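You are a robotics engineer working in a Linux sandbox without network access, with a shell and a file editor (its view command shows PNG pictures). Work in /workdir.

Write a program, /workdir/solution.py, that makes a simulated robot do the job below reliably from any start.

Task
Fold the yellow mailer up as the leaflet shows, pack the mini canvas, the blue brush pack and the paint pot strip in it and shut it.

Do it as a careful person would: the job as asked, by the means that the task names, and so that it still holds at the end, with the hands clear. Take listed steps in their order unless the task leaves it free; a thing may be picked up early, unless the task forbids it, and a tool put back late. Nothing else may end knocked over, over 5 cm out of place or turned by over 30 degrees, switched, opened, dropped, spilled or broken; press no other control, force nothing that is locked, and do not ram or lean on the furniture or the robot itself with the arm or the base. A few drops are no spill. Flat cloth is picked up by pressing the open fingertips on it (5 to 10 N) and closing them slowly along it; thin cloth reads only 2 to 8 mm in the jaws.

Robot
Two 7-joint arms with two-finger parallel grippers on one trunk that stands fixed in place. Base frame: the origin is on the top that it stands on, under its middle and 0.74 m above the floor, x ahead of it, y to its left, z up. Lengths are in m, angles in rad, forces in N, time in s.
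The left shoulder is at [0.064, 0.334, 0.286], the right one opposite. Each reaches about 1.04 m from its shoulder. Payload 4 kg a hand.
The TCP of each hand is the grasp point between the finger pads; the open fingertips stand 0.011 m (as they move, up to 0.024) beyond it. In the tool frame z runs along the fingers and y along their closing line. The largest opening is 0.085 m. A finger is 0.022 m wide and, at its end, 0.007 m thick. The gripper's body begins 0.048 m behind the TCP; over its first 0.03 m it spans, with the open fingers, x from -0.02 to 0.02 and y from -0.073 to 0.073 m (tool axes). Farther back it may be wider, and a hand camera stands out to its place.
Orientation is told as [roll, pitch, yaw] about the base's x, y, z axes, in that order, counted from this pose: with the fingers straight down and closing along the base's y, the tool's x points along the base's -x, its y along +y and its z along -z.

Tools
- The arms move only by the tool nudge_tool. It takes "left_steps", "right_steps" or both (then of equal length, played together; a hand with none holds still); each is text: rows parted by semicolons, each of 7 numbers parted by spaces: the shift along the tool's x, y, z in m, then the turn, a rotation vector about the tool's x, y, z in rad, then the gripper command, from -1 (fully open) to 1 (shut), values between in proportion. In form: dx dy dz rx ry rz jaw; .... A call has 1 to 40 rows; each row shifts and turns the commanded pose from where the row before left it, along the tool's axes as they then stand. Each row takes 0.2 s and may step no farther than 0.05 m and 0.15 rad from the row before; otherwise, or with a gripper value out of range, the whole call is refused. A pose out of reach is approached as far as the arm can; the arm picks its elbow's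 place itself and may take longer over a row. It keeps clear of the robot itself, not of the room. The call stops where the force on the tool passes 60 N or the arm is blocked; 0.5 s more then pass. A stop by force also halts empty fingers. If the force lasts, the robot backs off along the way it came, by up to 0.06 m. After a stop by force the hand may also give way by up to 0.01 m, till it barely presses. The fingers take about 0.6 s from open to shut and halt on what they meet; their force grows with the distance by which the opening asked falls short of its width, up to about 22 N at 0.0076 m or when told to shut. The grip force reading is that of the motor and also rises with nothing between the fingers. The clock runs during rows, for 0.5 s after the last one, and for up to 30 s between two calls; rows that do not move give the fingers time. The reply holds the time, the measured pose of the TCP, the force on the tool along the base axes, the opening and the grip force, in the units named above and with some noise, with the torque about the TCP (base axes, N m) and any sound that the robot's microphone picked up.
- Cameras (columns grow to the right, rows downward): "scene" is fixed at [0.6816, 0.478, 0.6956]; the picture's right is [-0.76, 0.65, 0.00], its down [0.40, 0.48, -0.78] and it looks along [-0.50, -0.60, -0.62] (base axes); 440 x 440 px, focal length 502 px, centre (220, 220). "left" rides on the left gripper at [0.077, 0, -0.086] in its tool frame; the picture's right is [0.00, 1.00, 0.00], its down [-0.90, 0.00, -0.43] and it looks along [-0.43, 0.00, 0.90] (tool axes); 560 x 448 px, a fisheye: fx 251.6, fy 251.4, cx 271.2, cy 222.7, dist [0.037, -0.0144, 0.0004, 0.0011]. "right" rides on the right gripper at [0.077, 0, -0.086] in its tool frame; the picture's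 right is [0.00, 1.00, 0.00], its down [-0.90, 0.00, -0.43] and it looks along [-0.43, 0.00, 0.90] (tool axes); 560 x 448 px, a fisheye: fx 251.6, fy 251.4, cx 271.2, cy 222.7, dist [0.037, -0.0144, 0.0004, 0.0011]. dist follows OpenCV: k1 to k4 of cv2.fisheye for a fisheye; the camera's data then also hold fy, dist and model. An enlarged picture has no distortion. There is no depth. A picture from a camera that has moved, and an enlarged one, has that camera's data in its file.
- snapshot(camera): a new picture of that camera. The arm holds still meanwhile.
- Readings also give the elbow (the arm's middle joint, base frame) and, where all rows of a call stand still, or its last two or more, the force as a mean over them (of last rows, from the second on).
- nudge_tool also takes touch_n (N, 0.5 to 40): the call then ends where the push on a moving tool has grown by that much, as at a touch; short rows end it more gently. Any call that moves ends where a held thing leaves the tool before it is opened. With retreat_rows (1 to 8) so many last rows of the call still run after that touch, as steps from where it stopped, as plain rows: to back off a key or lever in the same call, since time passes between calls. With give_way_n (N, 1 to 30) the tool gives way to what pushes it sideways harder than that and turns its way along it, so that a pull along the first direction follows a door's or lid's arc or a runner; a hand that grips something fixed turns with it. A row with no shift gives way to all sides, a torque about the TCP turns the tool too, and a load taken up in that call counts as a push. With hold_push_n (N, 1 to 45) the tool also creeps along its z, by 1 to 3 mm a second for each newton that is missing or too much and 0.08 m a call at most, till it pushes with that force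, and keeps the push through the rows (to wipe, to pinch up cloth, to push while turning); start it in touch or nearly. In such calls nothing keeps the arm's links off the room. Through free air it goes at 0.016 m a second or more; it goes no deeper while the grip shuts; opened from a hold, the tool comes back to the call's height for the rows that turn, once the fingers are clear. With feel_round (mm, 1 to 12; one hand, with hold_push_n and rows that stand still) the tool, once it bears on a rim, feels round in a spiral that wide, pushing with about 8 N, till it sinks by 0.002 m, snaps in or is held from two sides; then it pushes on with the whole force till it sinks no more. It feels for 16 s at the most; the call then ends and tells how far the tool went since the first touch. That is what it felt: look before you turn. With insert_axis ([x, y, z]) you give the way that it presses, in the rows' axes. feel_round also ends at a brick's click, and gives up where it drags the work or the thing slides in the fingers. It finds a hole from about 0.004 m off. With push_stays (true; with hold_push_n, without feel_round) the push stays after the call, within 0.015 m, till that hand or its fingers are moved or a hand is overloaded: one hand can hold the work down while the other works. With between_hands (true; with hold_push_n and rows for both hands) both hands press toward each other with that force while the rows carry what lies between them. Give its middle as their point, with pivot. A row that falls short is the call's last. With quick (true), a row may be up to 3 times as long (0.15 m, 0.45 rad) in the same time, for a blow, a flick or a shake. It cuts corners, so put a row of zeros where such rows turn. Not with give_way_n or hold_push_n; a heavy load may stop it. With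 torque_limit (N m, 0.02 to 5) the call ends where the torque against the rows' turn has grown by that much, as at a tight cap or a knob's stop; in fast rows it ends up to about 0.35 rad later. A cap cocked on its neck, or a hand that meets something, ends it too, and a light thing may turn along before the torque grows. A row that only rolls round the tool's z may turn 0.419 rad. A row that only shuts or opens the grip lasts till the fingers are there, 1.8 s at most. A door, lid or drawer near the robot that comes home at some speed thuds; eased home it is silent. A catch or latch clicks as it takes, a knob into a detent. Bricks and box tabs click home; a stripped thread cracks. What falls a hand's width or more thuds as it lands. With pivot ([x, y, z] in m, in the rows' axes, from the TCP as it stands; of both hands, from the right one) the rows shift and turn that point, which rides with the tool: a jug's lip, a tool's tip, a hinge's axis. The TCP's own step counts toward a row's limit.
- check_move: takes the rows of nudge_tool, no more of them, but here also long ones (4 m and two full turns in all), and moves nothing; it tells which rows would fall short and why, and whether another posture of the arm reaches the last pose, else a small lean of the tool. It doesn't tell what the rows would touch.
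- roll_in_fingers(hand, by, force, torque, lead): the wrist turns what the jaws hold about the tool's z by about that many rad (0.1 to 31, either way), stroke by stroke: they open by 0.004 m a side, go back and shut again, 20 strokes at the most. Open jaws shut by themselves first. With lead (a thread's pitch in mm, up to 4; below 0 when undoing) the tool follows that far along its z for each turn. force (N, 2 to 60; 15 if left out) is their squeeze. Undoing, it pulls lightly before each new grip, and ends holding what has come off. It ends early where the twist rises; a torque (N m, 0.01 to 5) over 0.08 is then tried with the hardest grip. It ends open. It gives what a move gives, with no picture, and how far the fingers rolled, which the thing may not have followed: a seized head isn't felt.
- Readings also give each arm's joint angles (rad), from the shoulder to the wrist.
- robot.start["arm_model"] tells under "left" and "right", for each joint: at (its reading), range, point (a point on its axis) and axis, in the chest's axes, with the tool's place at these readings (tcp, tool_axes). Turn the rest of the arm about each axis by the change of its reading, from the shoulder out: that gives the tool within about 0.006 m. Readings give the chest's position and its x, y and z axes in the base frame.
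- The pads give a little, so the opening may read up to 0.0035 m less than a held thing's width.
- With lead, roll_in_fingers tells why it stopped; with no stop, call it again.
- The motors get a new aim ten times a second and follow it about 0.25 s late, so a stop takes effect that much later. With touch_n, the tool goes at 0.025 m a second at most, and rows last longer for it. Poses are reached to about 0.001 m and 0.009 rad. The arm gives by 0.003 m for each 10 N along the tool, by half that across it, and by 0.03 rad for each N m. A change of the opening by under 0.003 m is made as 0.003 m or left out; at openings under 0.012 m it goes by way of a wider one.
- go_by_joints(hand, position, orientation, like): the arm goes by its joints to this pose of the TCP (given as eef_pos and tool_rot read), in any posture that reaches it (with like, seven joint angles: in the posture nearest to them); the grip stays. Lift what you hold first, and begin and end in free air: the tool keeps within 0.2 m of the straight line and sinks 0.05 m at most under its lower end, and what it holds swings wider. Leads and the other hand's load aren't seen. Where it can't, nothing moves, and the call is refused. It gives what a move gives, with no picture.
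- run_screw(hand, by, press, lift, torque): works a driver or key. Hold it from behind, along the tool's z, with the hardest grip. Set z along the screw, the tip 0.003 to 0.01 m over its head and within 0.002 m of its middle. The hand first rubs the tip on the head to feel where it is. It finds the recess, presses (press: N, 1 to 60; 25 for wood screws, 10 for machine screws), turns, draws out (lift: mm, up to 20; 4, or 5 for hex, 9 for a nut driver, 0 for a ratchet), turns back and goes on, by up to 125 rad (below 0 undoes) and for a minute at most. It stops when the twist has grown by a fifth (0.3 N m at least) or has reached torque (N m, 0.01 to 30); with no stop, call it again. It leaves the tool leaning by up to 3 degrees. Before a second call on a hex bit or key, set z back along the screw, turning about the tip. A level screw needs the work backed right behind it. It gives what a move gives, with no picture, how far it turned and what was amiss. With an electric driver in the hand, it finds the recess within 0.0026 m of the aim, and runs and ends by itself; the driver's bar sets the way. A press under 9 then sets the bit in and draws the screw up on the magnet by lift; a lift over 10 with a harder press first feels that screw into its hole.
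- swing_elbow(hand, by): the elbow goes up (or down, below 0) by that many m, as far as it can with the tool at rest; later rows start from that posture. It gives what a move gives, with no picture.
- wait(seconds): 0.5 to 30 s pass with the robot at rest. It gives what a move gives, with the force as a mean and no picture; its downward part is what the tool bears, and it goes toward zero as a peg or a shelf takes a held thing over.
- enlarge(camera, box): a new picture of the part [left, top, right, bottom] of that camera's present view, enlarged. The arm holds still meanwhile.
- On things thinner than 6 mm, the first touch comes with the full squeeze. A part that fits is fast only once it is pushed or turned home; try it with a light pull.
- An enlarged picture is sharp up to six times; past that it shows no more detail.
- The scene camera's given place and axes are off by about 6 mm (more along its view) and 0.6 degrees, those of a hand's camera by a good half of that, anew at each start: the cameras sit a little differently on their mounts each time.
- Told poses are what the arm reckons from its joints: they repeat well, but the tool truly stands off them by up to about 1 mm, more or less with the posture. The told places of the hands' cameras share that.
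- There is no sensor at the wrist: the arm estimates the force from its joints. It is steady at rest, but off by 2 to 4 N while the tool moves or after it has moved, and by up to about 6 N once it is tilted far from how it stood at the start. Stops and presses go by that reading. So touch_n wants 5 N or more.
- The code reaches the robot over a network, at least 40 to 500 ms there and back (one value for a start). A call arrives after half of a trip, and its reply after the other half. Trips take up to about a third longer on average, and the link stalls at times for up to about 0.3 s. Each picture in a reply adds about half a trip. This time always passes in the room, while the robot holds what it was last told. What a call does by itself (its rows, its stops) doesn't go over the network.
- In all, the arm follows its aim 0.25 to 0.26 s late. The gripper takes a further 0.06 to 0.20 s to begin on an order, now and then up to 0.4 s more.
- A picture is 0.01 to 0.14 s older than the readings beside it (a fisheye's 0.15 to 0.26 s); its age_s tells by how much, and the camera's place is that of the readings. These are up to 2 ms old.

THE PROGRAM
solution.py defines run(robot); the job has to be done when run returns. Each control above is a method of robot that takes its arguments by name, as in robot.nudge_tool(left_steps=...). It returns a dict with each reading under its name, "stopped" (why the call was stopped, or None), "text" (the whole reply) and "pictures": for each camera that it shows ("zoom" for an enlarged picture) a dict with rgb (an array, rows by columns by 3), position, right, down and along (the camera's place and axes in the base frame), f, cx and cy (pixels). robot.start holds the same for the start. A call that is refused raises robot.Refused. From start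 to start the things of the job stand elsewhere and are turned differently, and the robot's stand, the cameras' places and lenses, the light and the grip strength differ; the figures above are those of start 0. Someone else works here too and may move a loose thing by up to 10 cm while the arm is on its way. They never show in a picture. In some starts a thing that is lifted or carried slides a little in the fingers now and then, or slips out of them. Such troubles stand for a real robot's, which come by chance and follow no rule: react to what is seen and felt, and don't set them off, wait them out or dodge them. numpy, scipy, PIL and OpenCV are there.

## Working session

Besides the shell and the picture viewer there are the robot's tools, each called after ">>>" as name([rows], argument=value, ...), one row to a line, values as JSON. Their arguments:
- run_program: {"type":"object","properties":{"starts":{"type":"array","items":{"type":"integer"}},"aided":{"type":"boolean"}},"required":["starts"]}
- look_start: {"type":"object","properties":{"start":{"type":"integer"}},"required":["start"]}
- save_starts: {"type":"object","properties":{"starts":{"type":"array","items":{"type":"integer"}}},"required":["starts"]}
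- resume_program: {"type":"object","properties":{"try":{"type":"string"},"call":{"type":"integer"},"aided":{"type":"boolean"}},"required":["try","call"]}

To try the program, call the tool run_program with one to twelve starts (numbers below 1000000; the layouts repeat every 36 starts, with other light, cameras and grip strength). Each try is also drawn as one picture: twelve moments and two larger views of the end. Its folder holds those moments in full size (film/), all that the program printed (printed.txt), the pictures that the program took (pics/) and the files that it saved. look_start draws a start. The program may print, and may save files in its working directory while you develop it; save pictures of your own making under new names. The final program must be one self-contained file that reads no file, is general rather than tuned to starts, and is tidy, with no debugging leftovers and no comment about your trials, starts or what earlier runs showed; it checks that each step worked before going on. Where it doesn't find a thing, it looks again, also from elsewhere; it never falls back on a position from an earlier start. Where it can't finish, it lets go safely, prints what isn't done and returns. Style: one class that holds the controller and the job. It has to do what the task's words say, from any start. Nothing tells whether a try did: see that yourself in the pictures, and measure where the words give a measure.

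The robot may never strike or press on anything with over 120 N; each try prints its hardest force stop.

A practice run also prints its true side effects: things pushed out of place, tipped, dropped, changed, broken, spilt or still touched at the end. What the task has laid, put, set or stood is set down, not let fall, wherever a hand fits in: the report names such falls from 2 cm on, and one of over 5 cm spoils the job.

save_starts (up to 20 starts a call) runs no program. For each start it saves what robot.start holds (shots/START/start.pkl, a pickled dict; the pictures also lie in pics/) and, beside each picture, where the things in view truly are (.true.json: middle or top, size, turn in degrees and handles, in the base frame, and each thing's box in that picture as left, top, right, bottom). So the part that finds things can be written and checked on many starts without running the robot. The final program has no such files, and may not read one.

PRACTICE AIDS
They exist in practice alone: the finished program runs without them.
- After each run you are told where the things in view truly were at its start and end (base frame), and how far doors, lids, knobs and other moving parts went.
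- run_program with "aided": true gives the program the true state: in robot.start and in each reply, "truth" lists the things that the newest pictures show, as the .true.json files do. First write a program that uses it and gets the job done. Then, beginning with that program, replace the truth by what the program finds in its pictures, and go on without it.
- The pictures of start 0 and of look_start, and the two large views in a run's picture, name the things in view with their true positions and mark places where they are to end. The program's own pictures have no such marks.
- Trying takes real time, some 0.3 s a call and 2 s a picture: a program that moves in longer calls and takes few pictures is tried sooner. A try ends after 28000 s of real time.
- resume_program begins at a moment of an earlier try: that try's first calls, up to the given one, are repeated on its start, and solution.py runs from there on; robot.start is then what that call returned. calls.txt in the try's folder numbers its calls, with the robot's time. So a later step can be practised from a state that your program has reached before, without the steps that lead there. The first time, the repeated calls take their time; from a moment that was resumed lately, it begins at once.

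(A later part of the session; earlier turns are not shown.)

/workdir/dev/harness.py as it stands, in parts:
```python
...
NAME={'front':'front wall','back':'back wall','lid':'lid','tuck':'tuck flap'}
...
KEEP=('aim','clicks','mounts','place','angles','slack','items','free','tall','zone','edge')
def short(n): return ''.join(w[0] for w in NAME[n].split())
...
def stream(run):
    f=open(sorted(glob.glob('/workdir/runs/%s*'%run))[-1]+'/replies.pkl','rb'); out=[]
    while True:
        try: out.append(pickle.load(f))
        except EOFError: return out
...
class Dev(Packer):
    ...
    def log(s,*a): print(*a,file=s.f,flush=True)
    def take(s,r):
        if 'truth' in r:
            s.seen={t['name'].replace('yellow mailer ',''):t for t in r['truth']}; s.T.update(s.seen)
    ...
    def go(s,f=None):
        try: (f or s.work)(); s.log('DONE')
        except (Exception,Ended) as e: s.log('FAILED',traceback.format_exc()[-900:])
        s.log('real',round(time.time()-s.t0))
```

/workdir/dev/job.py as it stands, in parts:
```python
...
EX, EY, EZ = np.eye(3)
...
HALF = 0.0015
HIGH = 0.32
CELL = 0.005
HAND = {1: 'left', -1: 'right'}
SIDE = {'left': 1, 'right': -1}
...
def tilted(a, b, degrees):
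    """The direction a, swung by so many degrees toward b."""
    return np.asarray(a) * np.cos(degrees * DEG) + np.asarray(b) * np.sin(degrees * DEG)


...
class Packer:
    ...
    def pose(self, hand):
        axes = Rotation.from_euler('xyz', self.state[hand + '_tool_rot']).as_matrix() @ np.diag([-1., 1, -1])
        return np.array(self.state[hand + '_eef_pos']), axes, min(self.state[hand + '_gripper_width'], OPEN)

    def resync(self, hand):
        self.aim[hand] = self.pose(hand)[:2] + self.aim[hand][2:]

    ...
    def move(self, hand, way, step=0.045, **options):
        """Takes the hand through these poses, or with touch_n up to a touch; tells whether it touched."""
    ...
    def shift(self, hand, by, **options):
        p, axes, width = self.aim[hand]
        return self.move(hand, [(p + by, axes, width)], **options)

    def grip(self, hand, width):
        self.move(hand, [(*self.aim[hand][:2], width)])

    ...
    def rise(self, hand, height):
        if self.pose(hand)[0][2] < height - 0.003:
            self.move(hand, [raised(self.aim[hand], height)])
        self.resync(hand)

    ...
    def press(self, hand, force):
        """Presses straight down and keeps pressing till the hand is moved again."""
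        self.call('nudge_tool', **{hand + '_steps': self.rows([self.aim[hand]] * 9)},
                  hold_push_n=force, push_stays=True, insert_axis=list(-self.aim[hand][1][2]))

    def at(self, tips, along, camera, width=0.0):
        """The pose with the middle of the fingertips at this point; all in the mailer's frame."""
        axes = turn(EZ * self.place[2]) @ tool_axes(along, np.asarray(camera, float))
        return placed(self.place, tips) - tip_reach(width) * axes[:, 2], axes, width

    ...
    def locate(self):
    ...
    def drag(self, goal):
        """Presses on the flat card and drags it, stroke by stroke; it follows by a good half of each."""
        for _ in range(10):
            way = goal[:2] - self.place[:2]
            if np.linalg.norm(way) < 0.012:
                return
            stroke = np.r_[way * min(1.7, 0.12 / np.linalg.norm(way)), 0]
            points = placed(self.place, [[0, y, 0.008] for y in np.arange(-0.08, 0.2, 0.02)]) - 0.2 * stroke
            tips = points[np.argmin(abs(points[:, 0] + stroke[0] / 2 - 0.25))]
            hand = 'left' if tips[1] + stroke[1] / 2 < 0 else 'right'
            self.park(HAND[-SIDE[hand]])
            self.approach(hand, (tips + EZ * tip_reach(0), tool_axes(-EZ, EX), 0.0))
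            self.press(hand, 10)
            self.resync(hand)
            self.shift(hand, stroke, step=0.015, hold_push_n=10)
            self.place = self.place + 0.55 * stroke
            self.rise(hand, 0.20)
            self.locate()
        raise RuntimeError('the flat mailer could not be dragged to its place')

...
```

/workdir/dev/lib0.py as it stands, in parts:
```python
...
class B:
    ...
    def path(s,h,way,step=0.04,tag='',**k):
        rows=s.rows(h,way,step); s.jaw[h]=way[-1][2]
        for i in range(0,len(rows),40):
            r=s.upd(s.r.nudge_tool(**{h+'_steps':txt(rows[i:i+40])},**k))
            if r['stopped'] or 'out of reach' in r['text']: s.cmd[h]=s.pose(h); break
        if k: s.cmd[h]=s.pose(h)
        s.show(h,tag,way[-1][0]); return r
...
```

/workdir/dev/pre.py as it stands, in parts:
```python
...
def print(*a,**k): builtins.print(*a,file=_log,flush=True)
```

View /workdir/runs/037_start7/film.png

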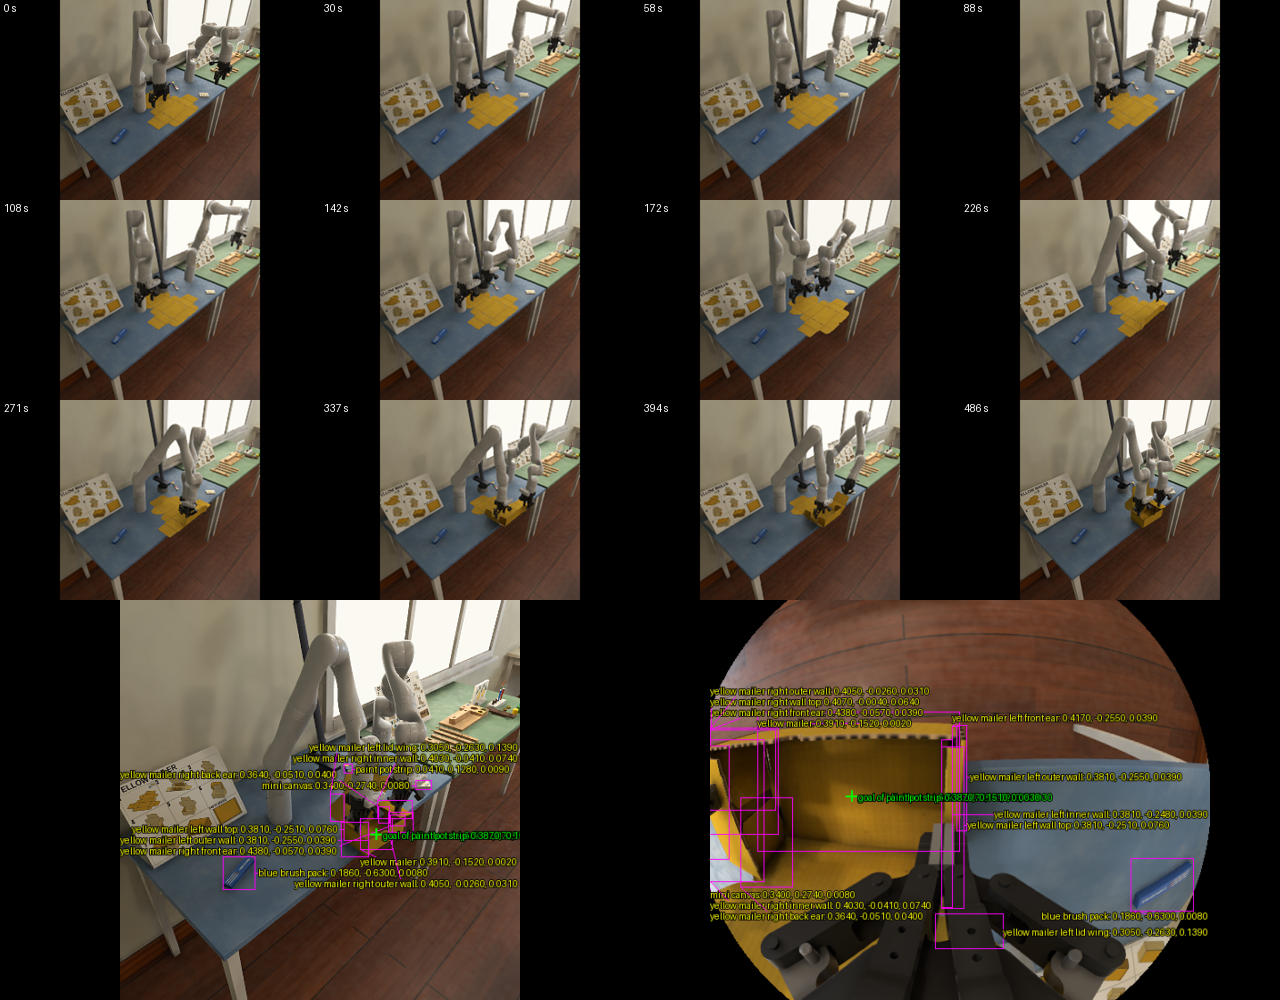

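```bash
cd /workdir; grep -v -e 'snapshot$' -e 'enlarge$' runs/037_start14/log.txt | awk '$1>=250 && $1<=305' | cut -c1-180; for r in 021 022 023 024 025; do echo == $r; grep -E 'raise_back|roll_side|press' runs/${r}_start19/log.txt | grep -v -e 'snapshot$' -e 'enlarge$'| cut -c1-170 | head -30; done | head -70
```

```text
250 538 press<hold_floor R tip[-22 -9 2] e[3 -1 -6] F[-3 5 26] w56.2
251 541 approach<raise_back_wall L tip[100 116 178] e[0 0 1] F[-2 -1 -2] w40.0
255 546 approach<raise_back_wall L tip[100 116 47] e[1 0 0] F[-1 -1 0] w40.0
256 548 raise_back_wall<fold_tray L tip[100 116 47] e[0 0 0] F[-2 -1 0] w3.3 rbe=89
257 553 raise_back_wall<fold_tray L tip[102 7 49] e[2 -1 8] F[5 1 12] w3.3 bw=87 box(383, -149, 87, 0)
261 558 rise<fold_tray R tip[-28 -3 32] e[-2 0 -188] F[-1 1 1] w53.6 STOP stopped in row 3 (right hand): the held thing left the tool; the commanded pose is now the measured one bo
262 560 rise<fold_tray R tip[-25 -3 220] e[1 1 0] F[0 2 0] w53.6 box(385, -152, 88, 0)
263 564 approach<roll_side R tip[-256 0 226] e[-1 0 0] F[-3 0 1] w53.6 box(385, -151, 88, 0)
267 569 approach<roll_side R tip[-256 0 81] e[-1 0 0] F[-2 1 0] w53.6
268 576 roll_side<lock_side R tip[-84 0 22] e[-1 0 0] F[0 1 3] w45.5 liw=50 low=89 lwt=98 lbe=90 row=39 box(387, -151, 88, 0)
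269 578 roll_side<lock_side R tip[-104 1 26] e[1 1 -1] F[4 2 1] w9.2 liw=110 lwt=70 box(386, -156, 88, 1)
270 579 grip<roll_side R tip[-104 1 26] e[1 1 -1] F[4 1 0] w9.2
271 581 grip<roll_side R tip[-103 1 26] e[2 1 -1] F[2 1 1] w14.1 liw=104 lwt=76 box(385, -153, 87, 0)
272 583 grip<roll_side R tip[-103 1 26] e[2 1 -1] F[1 0 1] w30.0 box(384, -153, 87, 0)
273 584 roll_side<lock_side R tip[-106 0 103] e[-1 0 0] F[1 0 -1] w30.0
274 586 grip<roll_side R tip[-106 0 102] e[-1 0 0] F[1 1 0] w0.0
275 587 lock_side<fold_tray R tip[-99 1 81] e[0 1 -1] F[1 3 0] w0.0
276 589 press<lock_side R tip[-98 1 77] e[1 1 -5] F[0 8 28] w0.0 ['heard: click, click'] lwt=94 liw=86
277 591 grip<fold_tray L tip[101 14 49] e[0 -3 7] F[-1 -1 0] w30.0
278 593 rise<fold_tray L tip[102 13 224] e[2 -3 7] F[-1 -2 1] w30.0
279 596 approach<roll_side L tip[256 1 226] e[0 1 0] F[-2 0 0] w54.8
283 602 approach<roll_side L tip[256 0 82] e[0 0 1] F[-1 2 2] w54.8
284 609 roll_side<lock_side L tip[84 0 23] e[0 0 1] F[-1 -1 3] w45.1 riw=47 row=90 rwt=99
285 611 roll_side<lock_side L tip[102 1 26] e[-3 1 -1] F[-10 -2 -4] w9.2 riw=108 rwt=72 box(384, -151, 87, 0)
286 612 grip<roll_side L tip[102 1 26] e[-3 1 -1] F[-9 -2 -3] w9.2
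287 614 grip<roll_side L tip[102 1 26] e[-3 1 -1] F[-1 -1 0] w14.1 riw=103 rwt=76
288 616 grip<roll_side L tip[102 1 27] e[-3 1 0] F[-1 -1 0] w30.0
289 618 roll_side<lock_side L tip[105 0 101] e[0 0 -1] F[-2 -1 -1] w30.0
290 620 grip<roll_side L tip[106 1 101] e[1 0 -1] F[-2 -1 -1] w0.0
291 621 lock_side<fold_tray L tip[100 1 81] e[1 1 -1] F[-1 0 0] w0.0
292 623 press<lock_side L tip[98 1 76] e[-1 1 -6] F[4 4 28] w0.0 ['heard: click, click'] rwt=94 riw=86
293 625 rise<hover L tip[100 0 275] e[1 0 -20] F[0 0 0] w0.0 fw=89 bw=89
294 628 hover<withdraw L tip[298 19 310] e[-1 -1 1] F[-1 -1 -1] w85.0
295 630 rise<hover R tip[-98 -2 279] e[-1 1 -16] F[-1 2 0] w0.0 box(384, -152, 87, 0)
296 632 hover<withdraw R tip[-301 -12 309] e[-1 0 0] F[1 2 -2] w84.7
297 635 approach<slide R tip[-99 -4 176] e[1 1 -1] F[-2 2 0] w39.6
301 640 approach<slide R tip[-100 -6 45] e[0 -1 0] F[-1 5 -1] w39.6
302 642 slide R tip[-101 -6 44] e[-1 -1 0] F[0 2 0] w9.6 box(385, -153, 87, 0)
303 645 slide R tip[-192 69 45] e[0 0 0] F[1 0 -1] w9.6 box(300, -240, 90, 0)
304 646 slide R tip[-100 -5 46] e[0 0 0] F[2 0 -1] w40.3
305 648 rise<slide R tip[-100 -5 177] e[0 0 0] F[0 1 0] w40.3
== 021
5 12 press<hold_floor L tip[-1 42 2] e[-1 0 -6] F[7 3 20] w85.0 box(353, -168, 97, 0)
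26 71 press<hold_floor L tip[34 36 2] e[-1 -2 -6] F[6 4 20] w85.0
55 130 press<hold_floor R tip[-35 38 2] e[0 0 -6] F[0 1 20] w85.0
82 186 press<hold_floor R tip[-25 -8 2] e[0 0 -6] F[1 2 21] w58.9
84 191 travel<raise_back_wall L tip[100 109 27] e[0 0 0] F[0 1 1] w40.0
85 192 raise_back_wall L tip[100 109 27] e[0 0 -1] F[-1 1 0] w2.8 rbe=90
86 197 raise_back_wall L tip[102 37 47] e[3 5 11] F[14 14 26] w3.7 rbe=86 bw=46 box(344, -176, 82, 0)
== 022
9 71 press<hold_floor L tip[34 37 2] e[-1 -1 -6] F[6 5 20] w85.0
39 145 press<hold_floor R tip[-36 39 2] e[-1 1 -6] F[1 2 20] w85.0
67 213 press<hold_floor R tip[-25 -7 3] e[0 1 -6] F[0 1 20] w59.2
69 218 travel<raise_back_wall L tip[102 109 26] e[2 0 -2] F[1 0 2] w40.0
70 220 raise_back_wall L tip[101 109 26] e[1 0 -2] F[-1 0 1] w3.1
71 224 raise_back_wall L tip[104 35 44] e[4 4 9] F[15 11 21] w3.1 rbe=88 bw=72 box(358, -160, 87, 0)
77 235 travel<roll_side R tip[-216 0 81] e[0 0 0] F[1 0 0] w55.2 low=38
78 238 roll_side R tip[-110 -9 90] e[-22 -8 16] F[0 0 -1] w55.2 STOP stopped in row 12 (right hand): the force on the tool passed its limit at 64 N (the readin liw=14 rbe
79 240 roll_side R tip[-94 -10 56] e[-10 -10 12] F[-24 -11 26] w77.5 rbe=94 liw=33 lwt=52 low=46 box(360, -138, 89, 0)
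80 244 roll_side R tip[-116 -9 47] e[-15 -9 11] F[-12 0 9] w38.7 STOP stopped in row 5 (right hand): the held thing left the tool; the commanded pose is now the liw=16 lw
81 245 grip<roll_side R tip[-119 -9 48] e[-3 0 2] F[-19 -2 15] w22.3 liw=-14 rbe=97 lwt=86 box(358, -127, 90, 0)
== 023
2 218 travel<raise_back_wall L tip[101 108 26] e[-204 138 -151] F[1 0 1] w40.0 rwt=3
3 220 raise_back_wall L tip[101 108 26] e[1 -1 0] F[-1 0 1] w3.1
4 224 raise_back_wall L tip[104 29 40] e[4 -88 12] F[11 3 15] w3.7 rbe=88 bw=75 box(359, -160, 86, 0)
11 234 travel<roll_side R tip[-255 0 81] e[30 30 -144] F[1 -1 0] w55.2 box(363, -168, 85, 3)
12 237 roll_side R tip[-161 0 77] e[95 0 -5] F[0 0 -1] w55.2 lwt=2 low=71 box(363, -168, 84, 3)
13 238 roll_side R tip[-131 0 77] e[30 0 -1] F[-1 0 -1] w55.2 low=89 box(362, -168, 84, 3)
14 239 roll_side R tip[-107 -1 77] e[23 -1 0] F[-2 -1 1] w56.7 rbe=86 lwt=11 liw=34 low=93 lbe=97 lfe=115 box(364, -165, 86, 2)
15 241 roll_side R tip[-88 0 77] e[18 0 -1] F[-3 -1 2] w59.5 lwt=16 liw=40 lbe=99 lfe=126 box(364, -164, 86, 2)
16 242 roll_side R tip[-83 0 67] e[8 0 -6] F[-1 0 4] w61.1 lwt=37 liw=43 lfe=118 box(365, -164, 86, 1)
17 243 roll_side R tip[-83 0 57] e[4 0 -8] F[-3 1 7] w61.1 lwt=44 liw=49 lfe=106
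18 245 roll_side R tip[-84 0 42] e[4 0 -12] F[-1 -1 3] w62.9 STOP stopped in row 2 (right hand): the held thing left the tool; the commanded pose is now the liw=63 lwt=38
19 246 roll_side R tip[-84 0 40] e[0 0 -2] F[-1 -1 5] w63.2 liw=65 box(366, -164, 86, 1)
20 247 roll_side R tip[-85 0 40] e[-2 0 -1] F[1 -1 4] w66.0 lwt=36 lbe=97 lfe=103
21 248 roll_side R tip[-89 0 41] e[-3 0 1] F[2 -1 5] w67.6 low=90 liw=67 lbe=95 lfe=91 box(366, -165, 86, 1)
22 249 roll_side R tip[-92 0 41] e[-3 0 0] F[2 -1 4] w67.9 low=88 liw=69 lbe=90
23 250 roll_side R tip[-95 0 42] e[-2 0 1] F[3 0 4] w70.1 box(366, -166, 86, 1)
24 251 roll_side R tip[-98 0 43] e[-1 0 0] F[5 0 5] w72.5 liw=71
25 256 grip<roll_side R tip[-98 0 43] e[2 0 0] F[4 0 5] w72.5
== 024
5 12 press<hold_floor L tip[-1 42 2] e[-1 0 -6] F[7 3 20] w85.0 box(353, -168, 97, 0)
26 71 press<hold_floor L tip[34 37 2] e[-1 -1 -6] F[6 4 20] w85.0
56 145 press<hold_floor R tip[-36 39 2] e[-1 1 -6] F[0 1 20] w85.0
84 212 press<hold_floor R tip[-25 -8 2] e[0 0 -7] F[-1 3 28] w60.1
86 217 travel<raise_back_wall L tip[101 115 47] e[1 0 -1] F[0 0 2] w40.0
87 219 raise_back_wall L tip[101 116 46] e[1 0 -1] F[0 0 1] w2.8 rbe=89
88 220 raise_back_wall L tip[102 103 55] e[2 2 -4] F[0 4 -4] w3.1 bw=10 box(352, -160, 89, 0)
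89 222 raise_back_wall L tip[102 89 63] e[2 5 -4] F[2 8 -1] w3.1 bw=22 box(353, -160, 89, 0)
90 223 raise_back_wall L tip[102 70 68] e[2 5 -1] F[3 8 2] w3.1 rbe=91 bw=37
91 224 raise_back_wall L tip[102 50 67] e[2 4 0] F[5 5 4] w3.1 bw=53
92 226 raise_back_wall L tip[101 31 60] e[1 2 1] F[4 6 6] w3.1 bw=69
93 227 raise_back_wall L tip[101 15 49] e[1 1 1] F[3 3 7] w3.1 bw=84
101 237 travel<roll_side R tip[-254 0 81] e[1 0 0] F[0 1 -1] w55.2 box(351, -165, 86, 1)
102 240 roll_side R tip[-159 0 77] e[1 0 -1] F[1 -1 -1] w55.2 liw=20 low=68 box(351, -165, 86, 0)
103 241 roll_side R tip[-129 0 77] e[1 0 -1] F[-1 0 -1] w55.2 low=85 box(351, -165, 85, 0)
104 242 roll_side R tip[-105 0 78] e[1 0 1] F[-2 -1 0] w56.1 lwt=10 liw=32 low=91 lfe=94 box(352, -162, 86, 0)
105 244 roll_side R tip[-86 -1 77] e[0 -1 1] F[-2 -2 2] w58.0 lwt=20 liw=42 lbe=98 lfe=106 box(353, -161, 87, 0)
106 245 roll_side R tip[-81 -1 68] e[1 -1 1] F[-2 0 3] w58.9 lwt=46 box(353, -162, 87, 0)
107 246 roll_side R tip[-80 0 53] e[2 0 0] F[1 0 3] w50.5 lwt=76 liw=44 lbe=95 lfe=92 box(353, -163, 87, 0)
108 248 roll_side R tip[-81 -1 38] e[2 -1 1] F[1 -1 2] w45.6 liw=65 lwt=74 lbe=92 lfe=90 box(354, -164, 87, 0)
109 249 roll_side R tip[-85 0 34] e[1 0 0] F[1 0 0] w38.1 liw=73 low=89 lbe=90 box(353, -163, 87, 0)
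110 250 roll_side R tip[-88 0 34] e[1 0 0] F[1 0 0] w31.9 liw=80 box(353, -164, 87, 0)
111 252 roll_side R tip[-91 0 34] e[2 0 0] F[0 -1 -2] w25.1 liw=88 lwt=72
112 253 roll_side R tip[-94 0 34] e[2 0 0] F[0 0 0] w17.7 liw=98 box(353, -163, 87, 0)
113 255 roll_side R tip[-98 0 34] e[2 0 0] F[3 0 0] w13.3 liw=105 box(353, -165, 87, 0)
114 256 grip<roll_side R tip[-99 0 34] e[1 0 0] F[2 0 0] w9.6 liw=111 lwt=69 box(353, -164, 87, 0)
== 025
```

```bash
cd /workdir; mkdir -p dev/states; cat >> dev/harness.py <<'E'
    def load(s,run,n):
        d=pickle.load(open('/workdir/dev/states/%s_%d.pkl'%(run,n),'rb'))
        for a in KEEP: setattr(s,a,d[a])
        s.robot.start=dict(s.robot.start,pictures=d['pictures']); s.n=n; s.T=d['T']
        s.take(s.state)
    def angs(s,*names):
        s.log('   ANG',' '.join('%s=%.1f'%(short(n),s.T[NAME[n]]['now']) for n in names if NAME[n] in s.T))
E
cat > dev/state.py <<'E'
import sys,os; sys.path.insert(0,'/workdir/dev')
from harness import *
run=sys.argv[1]; ns=[int(a) for a in sys.argv[2:]]
os.makedirs('/tmp/rep',exist_ok=True); os.chdir('/tmp/rep')
class D(Dev):
    def call(s,name,**k):
        if s.n in ns:
            pickle.dump(dict({a:getattr(s,a) for a in KEEP},T=s.T,pictures=s.robot.start['pictures']),open('/workdir/dev/states/%s_%d.pkl'%(run,s.n),'wb'))
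        return super().call(name,**k)
s=D(None,run,max(ns)); s.cheat='truth' in s.robot.start and not os.environ.get('NOCHEAT'); s.go()
os.system('tail -4 log.txt')
E
time python dev/state.py 037_start7 233 266; python - <<'E'
import sys; sys.path.insert(0,'/workdir/dev')
from harness import *
r=stream('037_start7')
print([t for t in r[268][1]['truth'] if 'inner' in t['name'] or t['name']=='yellow mailer'])
for i in list(range(250,261))+list(range(266,278)):
    print(i,' '.join('%s=%.1f'%(''.join(w[0] for w in t['name'].split()[2:]),t['now']) for t in r[i][1]['truth'] if 'now' in t and 'lid' not in t['name'] and 'tuck' not in t['name']))
E
```

```text
                    ^^^^^^^^^^^^^
harness.Ended

real 29
[{'name': 'yellow mailer', 'centre': [0.391, -0.151, 0.002], 'size': [0.206, 0.128, 0.003], 'yaw': 84.0, 'tilt': 0, 'foot_top_z': [0.0, 0.004]}, {'name': 'yellow mailer right inner wall', 'centre': [0.401, -0.055, 0.043], 'handles': [[0.401, -0.055, 0.014]], 'moves': 'turns', 'axis': [0.99, -0.1, 0.0], 'pivot': [0.401, -0.055, 0.08], 'now': 110.3, 'shut_open': [90.0, 0.0]}, {'name': 'yellow mailer left inner wall', 'centre': [0.381, -0.248, 0.039], 'handles': [[0.381, -0.248, 0.01]], 'moves': 'turns', 'axis': [-0.99, 0.1, 0.0], 'pivot': [0.381, -0.248, 0.076], 'now': 85.5, 'shut_open': [90.0, 0.0]}]
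250 rbe=87.9 row=38.2 rfe=89.8 rwt=0.8 liw=16.9 riw=11.6 lwt=2.2 bw=83.5 fw=86.4
251 liw=62.9 low=89.0 lwt=87.0 lbe=89.8 rbe=88.3 lfe=90.2 row=38.1 rfe=89.8 rwt=0.8 riw=11.6
252 liw=110.0 low=89.9 lwt=70.0 lbe=89.6 lfe=89.6 rbe=86.6 row=38.1 rfe=89.8 rwt=0.8 riw=11.6
253 liw=110.0 low=89.9 lwt=70.1 lbe=89.6 lfe=89.6 rbe=86.6 row=38.1 rfe=89.8 rwt=0.8 riw=11.6
254 liw=108.0 low=89.9 lwt=71.2 lfe=89.6 rbe=85.1 lbe=89.6 row=38.1 rfe=89.8 rwt=0.8 riw=11.6
255 liw=107.8 low=89.9 lwt=71.3 lfe=89.6 rbe=85.2 lbe=89.6 row=38.1 rfe=89.8 rwt=0.8 riw=11.6
256 rbe=85.2 lwt=71.5 row=38.1 rfe=89.8 rwt=0.8 liw=107.7 low=89.9 riw=11.6 lfe=89.6
257 rbe=85.2 lwt=71.5 row=38.1 rfe=89.8 rwt=0.8 liw=107.6 low=89.8 riw=11.6 lfe=89.6
258 lwt=71.6 rbe=85.2 row=38.1 rfe=89.8 liw=107.6 low=89.8 rwt=0.8 lfe=89.6 lbe=89.6 riw=11.6
259 lwt=86.2 rbe=85.2 row=38.1 rfe=89.8 liw=93.3 low=89.8 rwt=0.8 lfe=89.6 lbe=89.6 riw=11.6
260 lwt=88.8 rbe=85.2 row=38.1 rfe=89.8 liw=91.5 low=89.7 rwt=0.8 lfe=89.6 lbe=89.6 riw=11.6
266 lwt=94.3 liw=86.1 low=89.9 lfe=89.6 lbe=89.7 riw=11.5 rwt=0.8 fw=88.0 bw=85.3
267 riw=47.9 row=90.3 lwt=94.6 rwt=98.8 rfe=90.5 rbe=90.1 liw=85.6 low=89.9 lfe=89.7 lbe=89.7
268 riw=110.3 row=90.0 lwt=94.8 rwt=69.8 rbe=89.6 rfe=89.6 liw=85.5 low=89.7 lfe=89.6 lbe=89.6
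269 riw=110.2 row=90.0 lwt=94.9 rwt=69.9 rbe=89.6 rfe=89.6 liw=85.5 low=89.7 lfe=89.6 lbe=89.6
270 riw=109.4 row=89.9 lwt=94.9 rwt=69.4 rbe=89.6 rfe=89.6 liw=85.5 low=89.7 lfe=89.6 lbe=89.6
271 riw=109.4 row=89.9 lwt=94.9 rwt=69.4 rbe=89.6 rfe=89.6 liw=85.5 low=89.7 lfe=89.6 lbe=89.6
272 lwt=94.9 rwt=69.4 liw=85.5 low=89.7 lfe=89.6 lbe=89.6 riw=109.4 row=89.9 rbe=89.6
273 lwt=94.9 rwt=69.3 liw=85.4 low=89.7 lfe=89.6 lbe=89.6 riw=109.4 row=89.9 rbe=89.6
274 lwt=94.9 rwt=69.3 liw=85.4 riw=109.4 low=89.7 row=89.9 lfe=89.6 rbe=89.6 rfe=89.6 lbe=89.6
275 rwt=69.2 lwt=94.9 riw=109.6 liw=85.4 low=89.7 row=90.3 lfe=89.6 rbe=90.1 rfe=90.0 lbe=89.6
276 rwt=69.1 lwt=94.9 riw=109.6 liw=85.4 low=89.7 row=90.2 lfe=89.6 rbe=89.9 rfe=89.9 lbe=89.6
277 lwt=94.9 riw=65.0 liw=85.4 low=89.7 rbe=88.9 rwt=51.4 lfe=89.6 lbe=89.6 row=55.1 rfe=89.2
real	0m30.023s
user	0m30.608s
sys	0m1.133s
```

```bash
cd /workdir; python - <<'E'
s=open('dev/job.py').read()
s=s.replace("""                  hold_push_n=force, push_stays=True, insert_axis=list(-self.aim[hand][1][2]))
""","""                  hold_push_n=force, push_stays=True, insert_axis=list(-self.aim[hand][1][2]))
        p, axes, width = self.aim[hand]
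        self.aim[hand] = np.r_[p[:2], self.pose(hand)[0][2] - force * GIVE], axes, width
""")
s=s.replace("HIGH = 0.32\n","HIGH = 0.32\nGIVE = 0.0005\n")
s=s.replace("""            self.press(hand, 10)
            self.resync(hand)
""","""            self.press(hand, 10)
""")
open('dev/job.py','w').write(s)
E
cat > solution.py <<'E'
import sys; sys.path.insert(0,'/workdir/dev')
from harness import *
def run(robot):
    s=Dev(robot); s.cheat=True; s.load('037_start7',266)
    def f():
        side=1; hand='left'; out=side*EX
        A=lambda: s.angs(('outer',1),('top',1),('inner',1),('back ear',1),('front ear',1))
        def jaws(x, z, lean, width):
            return s.at(x * out + z * EZ + width / 2 * tilted(-out, EZ, lean), tilted(-EZ, -out, lean), -EY, width)
        s.move(hand, [jaws(0.15, 0.058, 45, 0.055), jaws(0.108, 0.056, 45, 0.055), jaws(0.108, 0.052, 30, 0.055),
                         jaws(0.107, 0.046, 15, 0.05), jaws(0.106, 0.036, 0, 0.045), jaws(0.106, 0.022, 0, 0.045)], step=0.008); A()
        s.move(hand, [jaws(0.105, z, 0, w) for z, w in zip(np.linspace(0.022, 0.027, 6), (0.038, 0.031, 0.024, 0.017, 0.01, 0))]); A()
        s.grip(hand,0); A()
        for k in range(5):
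            s.shift(hand,-EZ*0.003); A()
        for w in (0.014,0.03): s.grip(hand,w); A()
        s.shift(hand, EZ * 0.085); s.grip(hand, 0); A()
        s.move(hand, [s.at([side * 0.099, 0, z], -EZ, -EY) for z in (0.092, 0.082)])
        for n in (6,12,20,28): s.press(hand,n); A()
        s.rise(hand,0.2); s.locate(); s.angs('back','front')
    s.go(f)
E
```

```text
(no output)
```

>>> resume_program(try="037_start7", call=266, aided=true)

```text
start 7: the program ran to its end; ended at 490 s after 21 calls; force stops 0; side effects: kit box left roll is still touched; picture: runs/038_start7/film.png
truly, at the start (base frame, m): yellow mailer middle [0.265, -0.14, 0.002], turned 92.0 degrees; mini canvas middle [0.324, 0.194, 0.008], turned -138.0 degrees; yellow mailer inside top [0.261, -0.141, 0.003], turned 92.0 degrees; blue brush pack middle [0.186, -0.63, 0.008], turned 108.0 degrees; paint pot strip middle [0.041, 0.128, 0.009], turned -30.0 degrees; yellow mailer left inner wall middle [0.272, -0.362, 0.002], turned to 0.0 degrees (shut 90.0, open 0.0); yellow mailer left wall top middle [0.271, -0.322, 0.002], turned to 0.0 degrees (shut 90.0, open 0.0); yellow mailer left front ear middle [0.369, -0.266, 0.002], turned to -0.0 degrees (shut 90.0, open 0.0); yellow mailer left outer wall middle [0.269, -0.281, 0.002], turned to -0.0 degrees (shut 90.0, open 0.0); yellow mailer right front ear middle [0.362, -0.009, 0.002], turned to -0.0 degrees (shut 90.0, open 0.0); yellow mailer front wall middle [0.367, -0.137, 0.002], turned to 0.0 degrees (shut 90.0, open 0.0); yellow mailer left back ear middle [0.169, -0.272, 0.002], turned to 0.0 degrees (shut 90.0, open 0.0); yellow mailer right outer wall middle [0.261, 0.001, 0.002], turned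 to -0.0 degrees (shut 90.0, open 0.0); yellow mailer right wall top middle [0.26, 0.041, 0.002], turned to 0.0 degrees (shut 90.0, open 0.0)
truly, at the end (base frame, m): yellow mailer middle [0.391, -0.151, 0.002], turned 84.0 degrees; mini canvas middle [0.34, 0.274, 0.008], turned -135.0 degrees; yellow mailer inside top [0.387, -0.151, 0.003], turned 84.0 degrees; blue brush pack middle [0.186, -0.63, 0.008], turned 108.0 degrees; paint pot strip middle [0.041, 0.128, 0.009], turned -30.0 degrees; yellow mailer left wall top middle [0.381, -0.251, 0.076], turned to 94.9 degrees (shut 90.0, open 0.0); yellow mailer left inner wall middle [0.381, -0.248, 0.039], turned to 85.3 degrees (shut 90.0, open 0.0); yellow mailer left outer wall middle [0.381, -0.255, 0.039], turned to 89.7 degrees (shut 90.0, open 0.0); yellow mailer left front ear middle [0.416, -0.255, 0.038], turned to 89.6 degrees (shut 90.0, open 0.0); yellow mailer left lid wing middle [0.313, -0.265, 0.139], turned to 0.2 degrees (shut 90.0, open 0.0); yellow mailer right lid wing middle [0.338, -0.025, 0.14], turned to 0.2 degrees (shut 90.0, open 0.0); yellow mailer right wall top middle [0.401, -0.052, 0.077], turned to 93.2 degrees (shut 90.0, open 0.0); yellow mailer tuck flap middle [0.324, -0.145, 0.235], turned to 0.0 degrees (shut 90.0, open 0.0); yellow mailer lid middle [0.325, -0.145, 0.139], turned to -0.2 degrees (shut 90.0, open 0.0); yellow mailer front wall middle [0.455, -0.158, 0.039], turned to 89.2 degrees (shut 90.0, open 0.0); yellow mailer back wall middle [0.327, -0.145, 0.039], turned to 89.1 degrees (shut 90.0, open 0.0)
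truly, parts that move: yellow mailer left inner wall turns from 90 (shut) to 0 (open) degrees: 0 at the start, 0 to 110 on the way, 85.3 at the end; yellow mailer left wall top turns from 90 (shut) to 0 (open) degrees: 0 at the start, 0 to 94.9 on the way, 94.9 at the end; yellow mailer left front ear turns from 90 (shut) to 0 (open) degrees: -0 at the start, -27.4 to 156.3 on the way, 89.6 at the end; yellow mailer left outer wall turns from 90 (shut) to 0 (open) degrees: -0 at the start, -0 to 89.9 on the way, 89.7 at the end; yellow mailer right front ear turns from 90 (shut) to 0 (open) degrees: -0 at the start, -27.4 to 156.5 on the way, 90.1 at the end; yellow mailer front wall turns from 90 (shut) to 0 (open) degrees: 0 at the start, 0 to 146.5 on the way, 89.2 at the end; yellow mailer left back ear turns from 90 (shut) to 0 (open) degrees: 0 at the start, 0 to 165.3 on the way, 89.6 at the end; yellow mailer right outer wall turns from 90 (shut) to 0 (open) degrees: -0 at the start, -0 to 90.3 on the way, 90.3 at the end
```

```bash
cd /workdir; cut -c1-170 $(ls -d runs/* | tail -1)/log.txt
```

```text
267 468 f L tip[83 0 23] e[0 0 1] F[0 -2 7] w44.5 riw=47 row=90 lwt=95 rwt=99 rfe=90 rbe=90 liw=86 low=90 lfe=90 lbe=90 box(391, -152, 84, 0) canvas[340 274 8 -135 0] bru
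   ANG row=90.3 rwt=99.0 riw=47.3 rbe=90.1 rfe=90.5
268 469 f L tip[101 1 26] e[-4 1 -1] F[-7 -2 -1] w9.1 riw=108 rwt=73 box(391, -151, 84, 0)
   ANG row=89.9 rwt=72.6 riw=107.6 rbe=89.6 rfe=89.6
269 470 grip<f L tip[101 1 26] e[-4 1 -1] F[-7 -2 -1] w9.1
   ANG row=89.9 rwt=72.7 riw=107.4 rbe=89.6 rfe=89.6
270 471 f L tip[101 1 25] e[-4 1 1] F[-7 0 4] w9.1
   ANG row=89.9 rwt=72.8 riw=107.3 rbe=89.6 rfe=89.6
271 472 f L tip[101 0 25] e[-4 0 4] F[-5 2 9] w9.1
   ANG row=89.9 rwt=72.9 riw=107.3 rbe=89.6 rfe=89.6
272 472 f L tip[101 0 25] e[-4 0 7] F[-3 3 15] w9.1
   ANG row=89.9 rwt=72.9 riw=107.2 rbe=89.6 rfe=89.6
273 473 f L tip[101 0 25] e[-4 0 10] F[-3 3 20] w9.1
   ANG row=89.9 rwt=72.9 riw=107.2 rbe=89.6 rfe=89.6
274 474 f L tip[101 0 25] e[-4 0 13] F[-2 5 26] w9.1
   ANG row=89.9 rwt=72.9 riw=107.2 rbe=89.6 rfe=89.6
275 476 grip<f L tip[101 1 25] e[-4 1 13] F[0 -1 2] w14.1 riw=104 rwt=76
   ANG row=89.8 rwt=75.6 riw=103.7 rbe=89.6 rfe=89.6
276 477 grip<f L tip[101 1 26] e[-4 0 13] F[1 -1 1] w30.1
   ANG row=89.8 rwt=76.0 riw=103.3 rbe=89.6 rfe=89.6
277 478 f L tip[106 1 97] e[1 0 -1] F[-1 0 1] w30.1
278 479 grip<f L tip[106 0 96] e[1 0 -1] F[0 -3 1] w0.0
   ANG row=89.8 rwt=76.4 riw=102.9 rbe=89.6 rfe=89.6
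279 480 f L tip[100 0 81] e[1 0 -1] F[0 0 1] w0.0
280 482 press<f L tip[99 0 79] e[0 0 -3] F[1 1 6] w0.0 ['heard: click, click'] rwt=80 riw=99
   ANG row=90.0 rwt=80.4 riw=99.0 rbe=89.6 rfe=89.6
281 484 press<f L tip[99 0 78] e[0 0 3] F[1 1 13] w0.0
   ANG row=90.3 rwt=80.8 riw=98.6 rbe=90.0 rfe=90.0
282 486 press<f L tip[98 0 78] e[-1 0 5] F[2 4 20] w0.0 rwt=88 riw=91
   ANG row=90.3 rwt=88.2 riw=91.2 rbe=90.0 rfe=90.0
283 489 press<f L tip[98 -1 77] e[-1 -1 9] F[4 6 29] w0.0 rwt=94 riw=86
   ANG row=90.3 rwt=94.1 riw=86.2 rbe=90.1 rfe=90.1
284 490 rise<f L tip[100 1 174] e[1 1 -2] F[0 -3 2] w0.0 fw=89
285 490 f snapshot
286 490 f snapshot
287 490 f enlarge
FIT f 139 [-1.4 -3.  -0.1] l 4/0 rbe 85/90 row 38/90 rwt 1/93 riw 12/86
   ANG bw=85.3 fw=89.2
DONE
real 42
```

```bash
cd /workdir; python dev/state.py 037_start7 274 >/dev/null; cat > solution.py <<'E'
import sys; sys.path.insert(0,'/workdir/dev')
from harness import *
def run(robot):
    s=Dev(robot); s.cheat=True; s.load('037_start7',274)
    def f():
        side=1; hand='left'; out=side*EX
        A=lambda: s.angs(('outer',1),('top',1),('inner',1),('back ear',1),('front ear',1))
        def jaws(x, z, lean, width):
            return s.at(x * out + z * EZ + width / 2 * tilted(-out, EZ, lean), tilted(-EZ, -out, lean), -EY, width)
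        A(); s.press(hand,12); A()
        s.rise(hand,0.125); s.grip(hand,0.035)
        s.move(hand,[jaws(0.117,0.1,0,0.035),jaws(0.117,0.04,0,0.035)],step=0.015); A()
        def mid(z,w): return s.at(0.1*out+z*EZ,-EZ,-EY,w)
        s.move(hand,[mid(0.036,0.016)]*2); A()
        s.move(hand,[mid(z,0.006) for z in (0.034,0.032,0.030,0.028,0.026)]); A()
        for w in (0.014,0.03): s.grip(hand,w); A()
        s.shift(hand, EZ * 0.08); s.grip(hand, 0); A()
        s.move(hand, [s.at([side * 0.099, 0, z], -EZ, -EY) for z in (0.092, 0.082)])
        for n in (12,28): s.press(hand,n); A()
    s.go(f)
E
sed -i 's/jaws(0.117,0.1,0,0.035),jaws(0.117,0.04,0,0.035)/s.at(0.1*out+z*EZ,-EZ,-EY,0.035) for z in (0.1,0.04)/' solution.py
```

```text
(no output)
```

>>> resume_program(try="037_start7", call=274, aided=true)

```text
start 7: the program ran to its end; ended at 494 s after 13 calls; force stops 0; side effects: kit box right roll is still touched; kit box left roll is still touched; picture: runs/039_start7/film.png
truly, at the start (base frame, m): yellow mailer middle [0.265, -0.14, 0.002], turned 92.0 degrees; mini canvas middle [0.324, 0.194, 0.008], turned -138.0 degrees; yellow mailer inside top [0.261, -0.141, 0.003], turned 92.0 degrees; blue brush pack middle [0.186, -0.63, 0.008], turned 108.0 degrees; paint pot strip middle [0.041, 0.128, 0.009], turned -30.0 degrees; yellow mailer left inner wall middle [0.272, -0.362, 0.002], turned to 0.0 degrees (shut 90.0, open 0.0); yellow mailer left wall top middle [0.271, -0.322, 0.002], turned to 0.0 degrees (shut 90.0, open 0.0); yellow mailer left front ear middle [0.369, -0.266, 0.002], turned to -0.0 degrees (shut 90.0, open 0.0); yellow mailer left outer wall middle [0.269, -0.281, 0.002], turned to -0.0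 degrees (shut 90.0, open 0.0); yellow mailer right front ear middle [0.362, -0.009, 0.002], turned to -0.0 degrees (shut 90.0, open 0.0); yellow mailer front wall middle [0.367, -0.137, 0.002], turned to 0.0 degrees (shut 90.0, open 0.0); yellow mailer left back ear middle [0.169, -0.272, 0.002], turned to 0.0 degrees (shut 90.0, open 0.0); yellow mailer right outer wall middle [0.261, 0.001, 0.002], turned to -0.0 degrees (shut 90.0, open 0.0); yellow mailer right wall top middle [0.26, 0.041, 0.002], turned to 0.0 degrees (shut 90.0, open 0.0)
truly, at the end (base frame, m): yellow mailer middle [0.391, -0.152, 0.002], turned 84.0 degrees; mini canvas middle [0.34, 0.274, 0.008], turned -135.0 degrees; yellow mailer inside top [0.387, -0.151, 0.003], turned 84.0 degrees; blue brush pack middle [0.186, -0.63, 0.008], turned 108.0 degrees; paint pot strip middle [0.041, 0.128, 0.009], turned -30.0 degrees; yellow mailer right wall top middle [0.402, -0.053, 0.078], turned to 69.1 degrees (shut 90.0, open 0.0); yellow mailer left wall top middle [0.381, -0.251, 0.076], turned to 94.9 degrees (shut 90.0, open 0.0); yellow mailer right inner wall middle [0.401, -0.056, 0.042], turned to 109.6 degrees (shut 90.0, open 0.0); yellow mailer left inner wall middle [0.381, -0.248, 0.039], turned to 85.3 degrees (shut 90.0, open 0.0); yellow mailer left outer wall middle [0.381, -0.255, 0.039], turned to 89.7 degrees (shut 90.0, open 0.0); yellow mailer right outer wall middle [0.402, -0.049, 0.039], turned to 90.3 degrees (shut 90.0, open 0.0); yellow mailer left front ear middle [0.417, -0.255, 0.039], turned to 89.6 degrees (shut 90.0, open 0.0); yellow mailer right back ear middle [0.364, -0.048, 0.04], turned to 90.0 degrees (shut 90.0, open 0.0); yellow mailer right front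 ear middle [0.438, -0.056, 0.039], turned to 90.0 degrees (shut 90.0, open 0.0); yellow mailer left back ear middle [0.344, -0.247, 0.04], turned to 89.6 degrees (shut 90.0, open 0.0); yellow mailer right lid wing middle [0.331, -0.024, 0.139], turned to 0.2 degrees (shut 90.0, open 0.0)
truly, parts that move: yellow mailer left inner wall turns from 90 (shut) to 0 (open) degrees: 0 at the start, 0 to 86.1 on the way, 85.3 at the end; yellow mailer left wall top turns from 90 (shut) to 0 (open) degrees: 0 at the start, 0 to 94.9 on the way, 94.9 at the end; yellow mailer left front ear turns from 90 (shut) to 0 (open) degrees: -0 at the start, -0 to 89.7 on the way, 89.6 at the end; yellow mailer left outer wall turns from 90 (shut) to 0 (open) degrees: -0 at the start, -0 to 89.9 on the way, 89.7 at the end; yellow mailer right front ear turns from 90 (shut) to 0 (open) degrees: -0 at the start, -0 to 90.5 on the way, 90 at the end; yellow mailer front wall turns from 90 (shut) to 0 (open) degrees: 0 at the start, 0 to 88 on the way, 88 at the end; yellow mailer left back ear turns from 90 (shut) to 0 (open) degrees: 0 at the start, 0 to 89.7 on the way, 89.6 at the end; yellow mailer right outer wall turns from 90 (shut) to 0 (open) degrees: -0 at the start, -0 to 90.3 on the way, 90.3 at the end
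```

```bash
cd /workdir; cut -c1-130 $(ls -d runs/* | tail -1)/log.txt
```

```text
   ANG row=89.9 rwt=69.3 riw=109.4 rbe=89.6 rfe=89.6
275 477 press<f L tip[100 0 80] e[1 0 -2] F[2 1 12] w0.0 rwt=69 lwt=95 riw=109 liw=85 low=90 row=90 lfe=90 rbe=90 rfe=90 lbe=90 bo
   ANG row=90.0 rwt=69.4 riw=109.3 rbe=89.6 rfe=89.6
276 478 rise<f L tip[100 0 102] e[1 0 1] F[-2 -2 1] w0.0
277 479 grip<f L tip[100 0 103] e[0 0 0] F[-1 -2 0] w34.7
278 481 f L tip[100 0 39] e[0 0 -1] F[0 1 2] w34.7
   ANG row=89.9 rwt=69.4 riw=109.3 rbe=89.6 rfe=89.6
279 482 f L tip[100 1 36] e[0 0 0] F[1 0 4] w16.0
   ANG row=89.9 rwt=69.4 riw=109.3 rbe=89.6 rfe=89.6
280 483 f L tip[101 0 35] e[1 0 9] F[3 3 19] w9.6
   ANG row=90.3 rwt=70.1 riw=109.9 rbe=89.9 rfe=89.9
281 485 grip<f L tip[101 0 35] e[1 0 9] F[1 -1 2] w14.4
   ANG row=89.9 rwt=69.3 riw=109.5 rbe=89.6 rfe=89.6
282 486 grip<f L tip[101 0 36] e[1 0 9] F[1 -1 2] w30.4
   ANG row=89.9 rwt=69.3 riw=109.5 rbe=89.6 rfe=89.6
283 487 f L tip[100 0 107] e[0 0 0] F[0 -3 1] w30.4
284 488 grip<f L tip[100 0 106] e[0 0 0] F[-1 -1 2] w0.0
   ANG row=89.9 rwt=69.3 riw=109.5 rbe=89.6 rfe=89.6
285 489 f L tip[99 1 82] e[0 1 0] F[-2 0 1] w0.0
286 491 press<f L tip[99 0 80] e[0 0 -2] F[2 -1 12] w0.0 box(391, -152, 84, 0)
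   ANG row=90.0 rwt=69.4 riw=109.4 rbe=89.6 rfe=89.6
287 494 press<f L tip[98 0 79] e[-1 0 5] F[5 3 27] w0.0
   ANG row=90.3 rwt=69.1 riw=109.6 rbe=90.0 rfe=90.0
DONE
real 23
```

```bash
cd /workdir; for r in 024 025 026 027 028; do echo == $r; grep -E 'liw|riw|click' runs/${r}_start19/log.txt | cut -c1-150 | tail -14; done
```

```text
== 024
47 125 bend_side<fold_flaps R tip[-111 1 53] e[1 1 -1] F[-2 0 -1] w0.0 lwt=1 low=88 liw=18 box(351, -152, 90, 0)
76 195 lift_edge<bend_side L tip[256 -1 43] e[5 -1 0] F[12 1 5] w0.0 riw=20 rwt=15
77 198 bend_side<fold_flaps L tip[111 0 53] e[-1 0 0] F[7 2 0] w0.0 rwt=1 row=83 riw=14 low=42 box(351, -161, 90, 0)
102 240 roll_side R tip[-159 0 77] e[1 0 -1] F[1 -1 -1] w55.2 liw=20 low=68 box(351, -165, 86, 0)
104 242 roll_side R tip[-105 0 78] e[1 0 1] F[-2 -1 0] w56.1 lwt=10 liw=32 low=91 lfe=94 box(352, -162, 86, 0)
105 244 roll_side R tip[-86 -1 77] e[0 -1 1] F[-2 -2 2] w58.0 lwt=20 liw=42 lbe=98 lfe=106 box(353, -161, 87, 0)
107 246 roll_side R tip[-80 0 53] e[2 0 0] F[1 0 3] w50.5 lwt=76 liw=44 lbe=95 lfe=92 box(353, -163, 87, 0)
108 248 roll_side R tip[-81 -1 38] e[2 -1 1] F[1 -1 2] w45.6 liw=65 lwt=74 lbe=92 lfe=90 box(354, -164, 87, 0)
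109 249 roll_side R tip[-85 0 34] e[1 0 0] F[1 0 0] w38.1 liw=73 low=89 lbe=90 box(353, -163, 87, 0)
110 250 roll_side R tip[-88 0 34] e[1 0 0] F[1 0 0] w31.9 liw=80 box(353, -164, 87, 0)
111 252 roll_side R tip[-91 0 34] e[2 0 0] F[0 -1 -2] w25.1 liw=88 lwt=72
112 253 roll_side R tip[-94 0 34] e[2 0 0] F[0 0 0] w17.7 liw=98 box(353, -163, 87, 0)
113 255 roll_side R tip[-98 0 34] e[2 0 0] F[3 0 0] w13.3 liw=105 box(353, -165, 87, 0)
114 256 grip<roll_side R tip[-99 0 34] e[1 0 0] F[2 0 0] w9.6 liw=111 lwt=69 box(353, -164, 87, 0)
== 025
1 256 locate<resume snapshot liw=111 low=90 lwt=69 lbe=90 rbe=87 lfe=90 row=41 rfe=89 riw=14 box(353, -164, 87, 0)
9 263 L tip[103 20 50] e[0 0 3] F[2 1 5] w3.1 liw=109 lwt=71
== 026
1 268 locate<resume snapshot liw=108 low=90 lwt=72 lbe=90 rbe=88 lfe=90 row=41 rfe=89 riw=13 box(353, -164, 87, 0)
18 290 R tip[-100 -5 78] e[0 0 5] F[1 1 16] w0.0 lwt=76 liw=104
19 291 R tip[-100 -5 78] e[0 0 7] F[0 2 18] w0.0 lwt=80 liw=100
20 292 R tip[-100 -5 78] e[0 0 9] F[1 2 23] w0.0 ['heard: click, click'] fw=88
heard: click, click dict_keys(['stopped', 'text', 't', 'left_eef_pos', 'left_tool_rot', 'left_contact_force', 'left_wrist_torque', 'left_gripper_width
== 027
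1 212 locate<resume snapshot fw=86 lfe=89 low=42 rfe=89 lbe=90 row=42 rbe=90 riw=14 liw=18 box(351, -161, 90, 0)
11 242 roll_side R tip[-84 1 39] e[0 1 1] F[1 -1 2] w45.6 liw=41 lwt=98 low=89 box(361, -160, 90, 0)
12 244 roll_side R tip[-101 1 36] e[4 0 4] F[10 1 9] w21.1 lwt=96 liw=67 rbe=87 box(362, -166, 90, 0)
16 249 press_tabs R tip[-105 4 93] e[-1 1 0] F[1 -1 -1] w29.5 liw=40 rbe=86 lwt=60 low=62 box(354, -165, 86, 0)
18 251 press_tabs R tip[-100 2 82] e[-1 2 0] F[1 -1 0] w0.0 liw=46 lwt=68
19 254 press<press_tabs R tip[-99 1 78] e[0 1 -4] F[-1 5 28] w0.0 liw=54 lwt=63
26 270 roll_side L tip[83 1 39] e[-1 1 0] F[1 1 4] w50.5 riw=44 rwt=99 row=90 rbe=91 rfe=92 lfe=98 lbe=97
27 272 roll_side L tip[95 0 36] e[-10 0 4] F[-12 -1 8] w21.1 rwt=97 riw=66 rfe=90 lfe=100 lbe=100
29 274 grip<roll_side L tip[94 0 37] e[-10 0 5] F[0 0 2] w30.7 rwt=95 riw=60
31 275 press_tabs L tip[106 0 91] e[1 0 -2] F[2 1 1] w30.1 riw=38 rwt=64 row=61 rbe=89 box(355, -164, 86, 0)
33 278 press_tabs L tip[100 0 80] e[1 0 -2] F[1 1 1] w0.0 riw=43 rwt=72
34 280 press<press_tabs L tip[98 0 77] e[-1 0 -5] F[5 7 28] w0.0 riw=46 rwt=70 rbe=95 rfe=95
35 282 rise<withdraw L tip[100 0 157] e[1 0 -19] F[0 1 -1] w0.0 riw=35 rwt=55
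38 286 rise<withdraw R tip[-95 -13 161] e[-1 1 -15] F[1 0 0] w0.0 lfe=90 liw=38 lwt=54 low=50 lbe=91 rfe=92 bw=42 box(337, -163, 86, 42)
== 028
1 231 locate<resume snapshot rbe=90 rfe=89 row=37 riw=14 bw=89 fw=86 liw=18 box(358, -160, 90, 1)
4 243 roll_side R tip[-84 1 23] e[0 1 1] F[1 0 3] w45.6 liw=48 low=90 lwt=98 lfe=90 box(361, -160, 90, 0)
5 245 roll_side R tip[-105 2 26] e[0 2 -1] F[4 0 -1] w9.6 liw=110 lwt=70 rbe=88 box(361, -165, 89, 1)
7 248 grip<roll_side R tip[-105 2 26] e[0 2 -1] F[3 0 0] w13.6 liw=102 lwt=78 box(360, -164, 89, 1)
13 255 press<press_tabs R tip[-99 1 77] e[0 1 -5] F[1 5 30] w0.0 ['heard: click, click'] lwt=93 liw=88
20 271 roll_side L tip[83 0 24] e[0 0 1] F[3 1 6] w50.8 riw=56 row=90 rwt=100 rbe=90
21 274 roll_side L tip[102 1 26] e[-2 1 -1] F[-6 0 1] w9.3 riw=107 rwt=73 liw=86 box(359, -160, 88, 0)
23 276 grip<roll_side L tip[102 1 26] e[-3 1 -1] F[0 0 0] w14.3 riw=102 rwt=77 box(359, -160, 88, 1)
29 284 press<press_tabs L tip[99 1 77] e[0 1 -5] F[6 7 28] w0.0 ['heard: click, click'] rwt=92 riw=87 box(359, -161, 88, 0)
```

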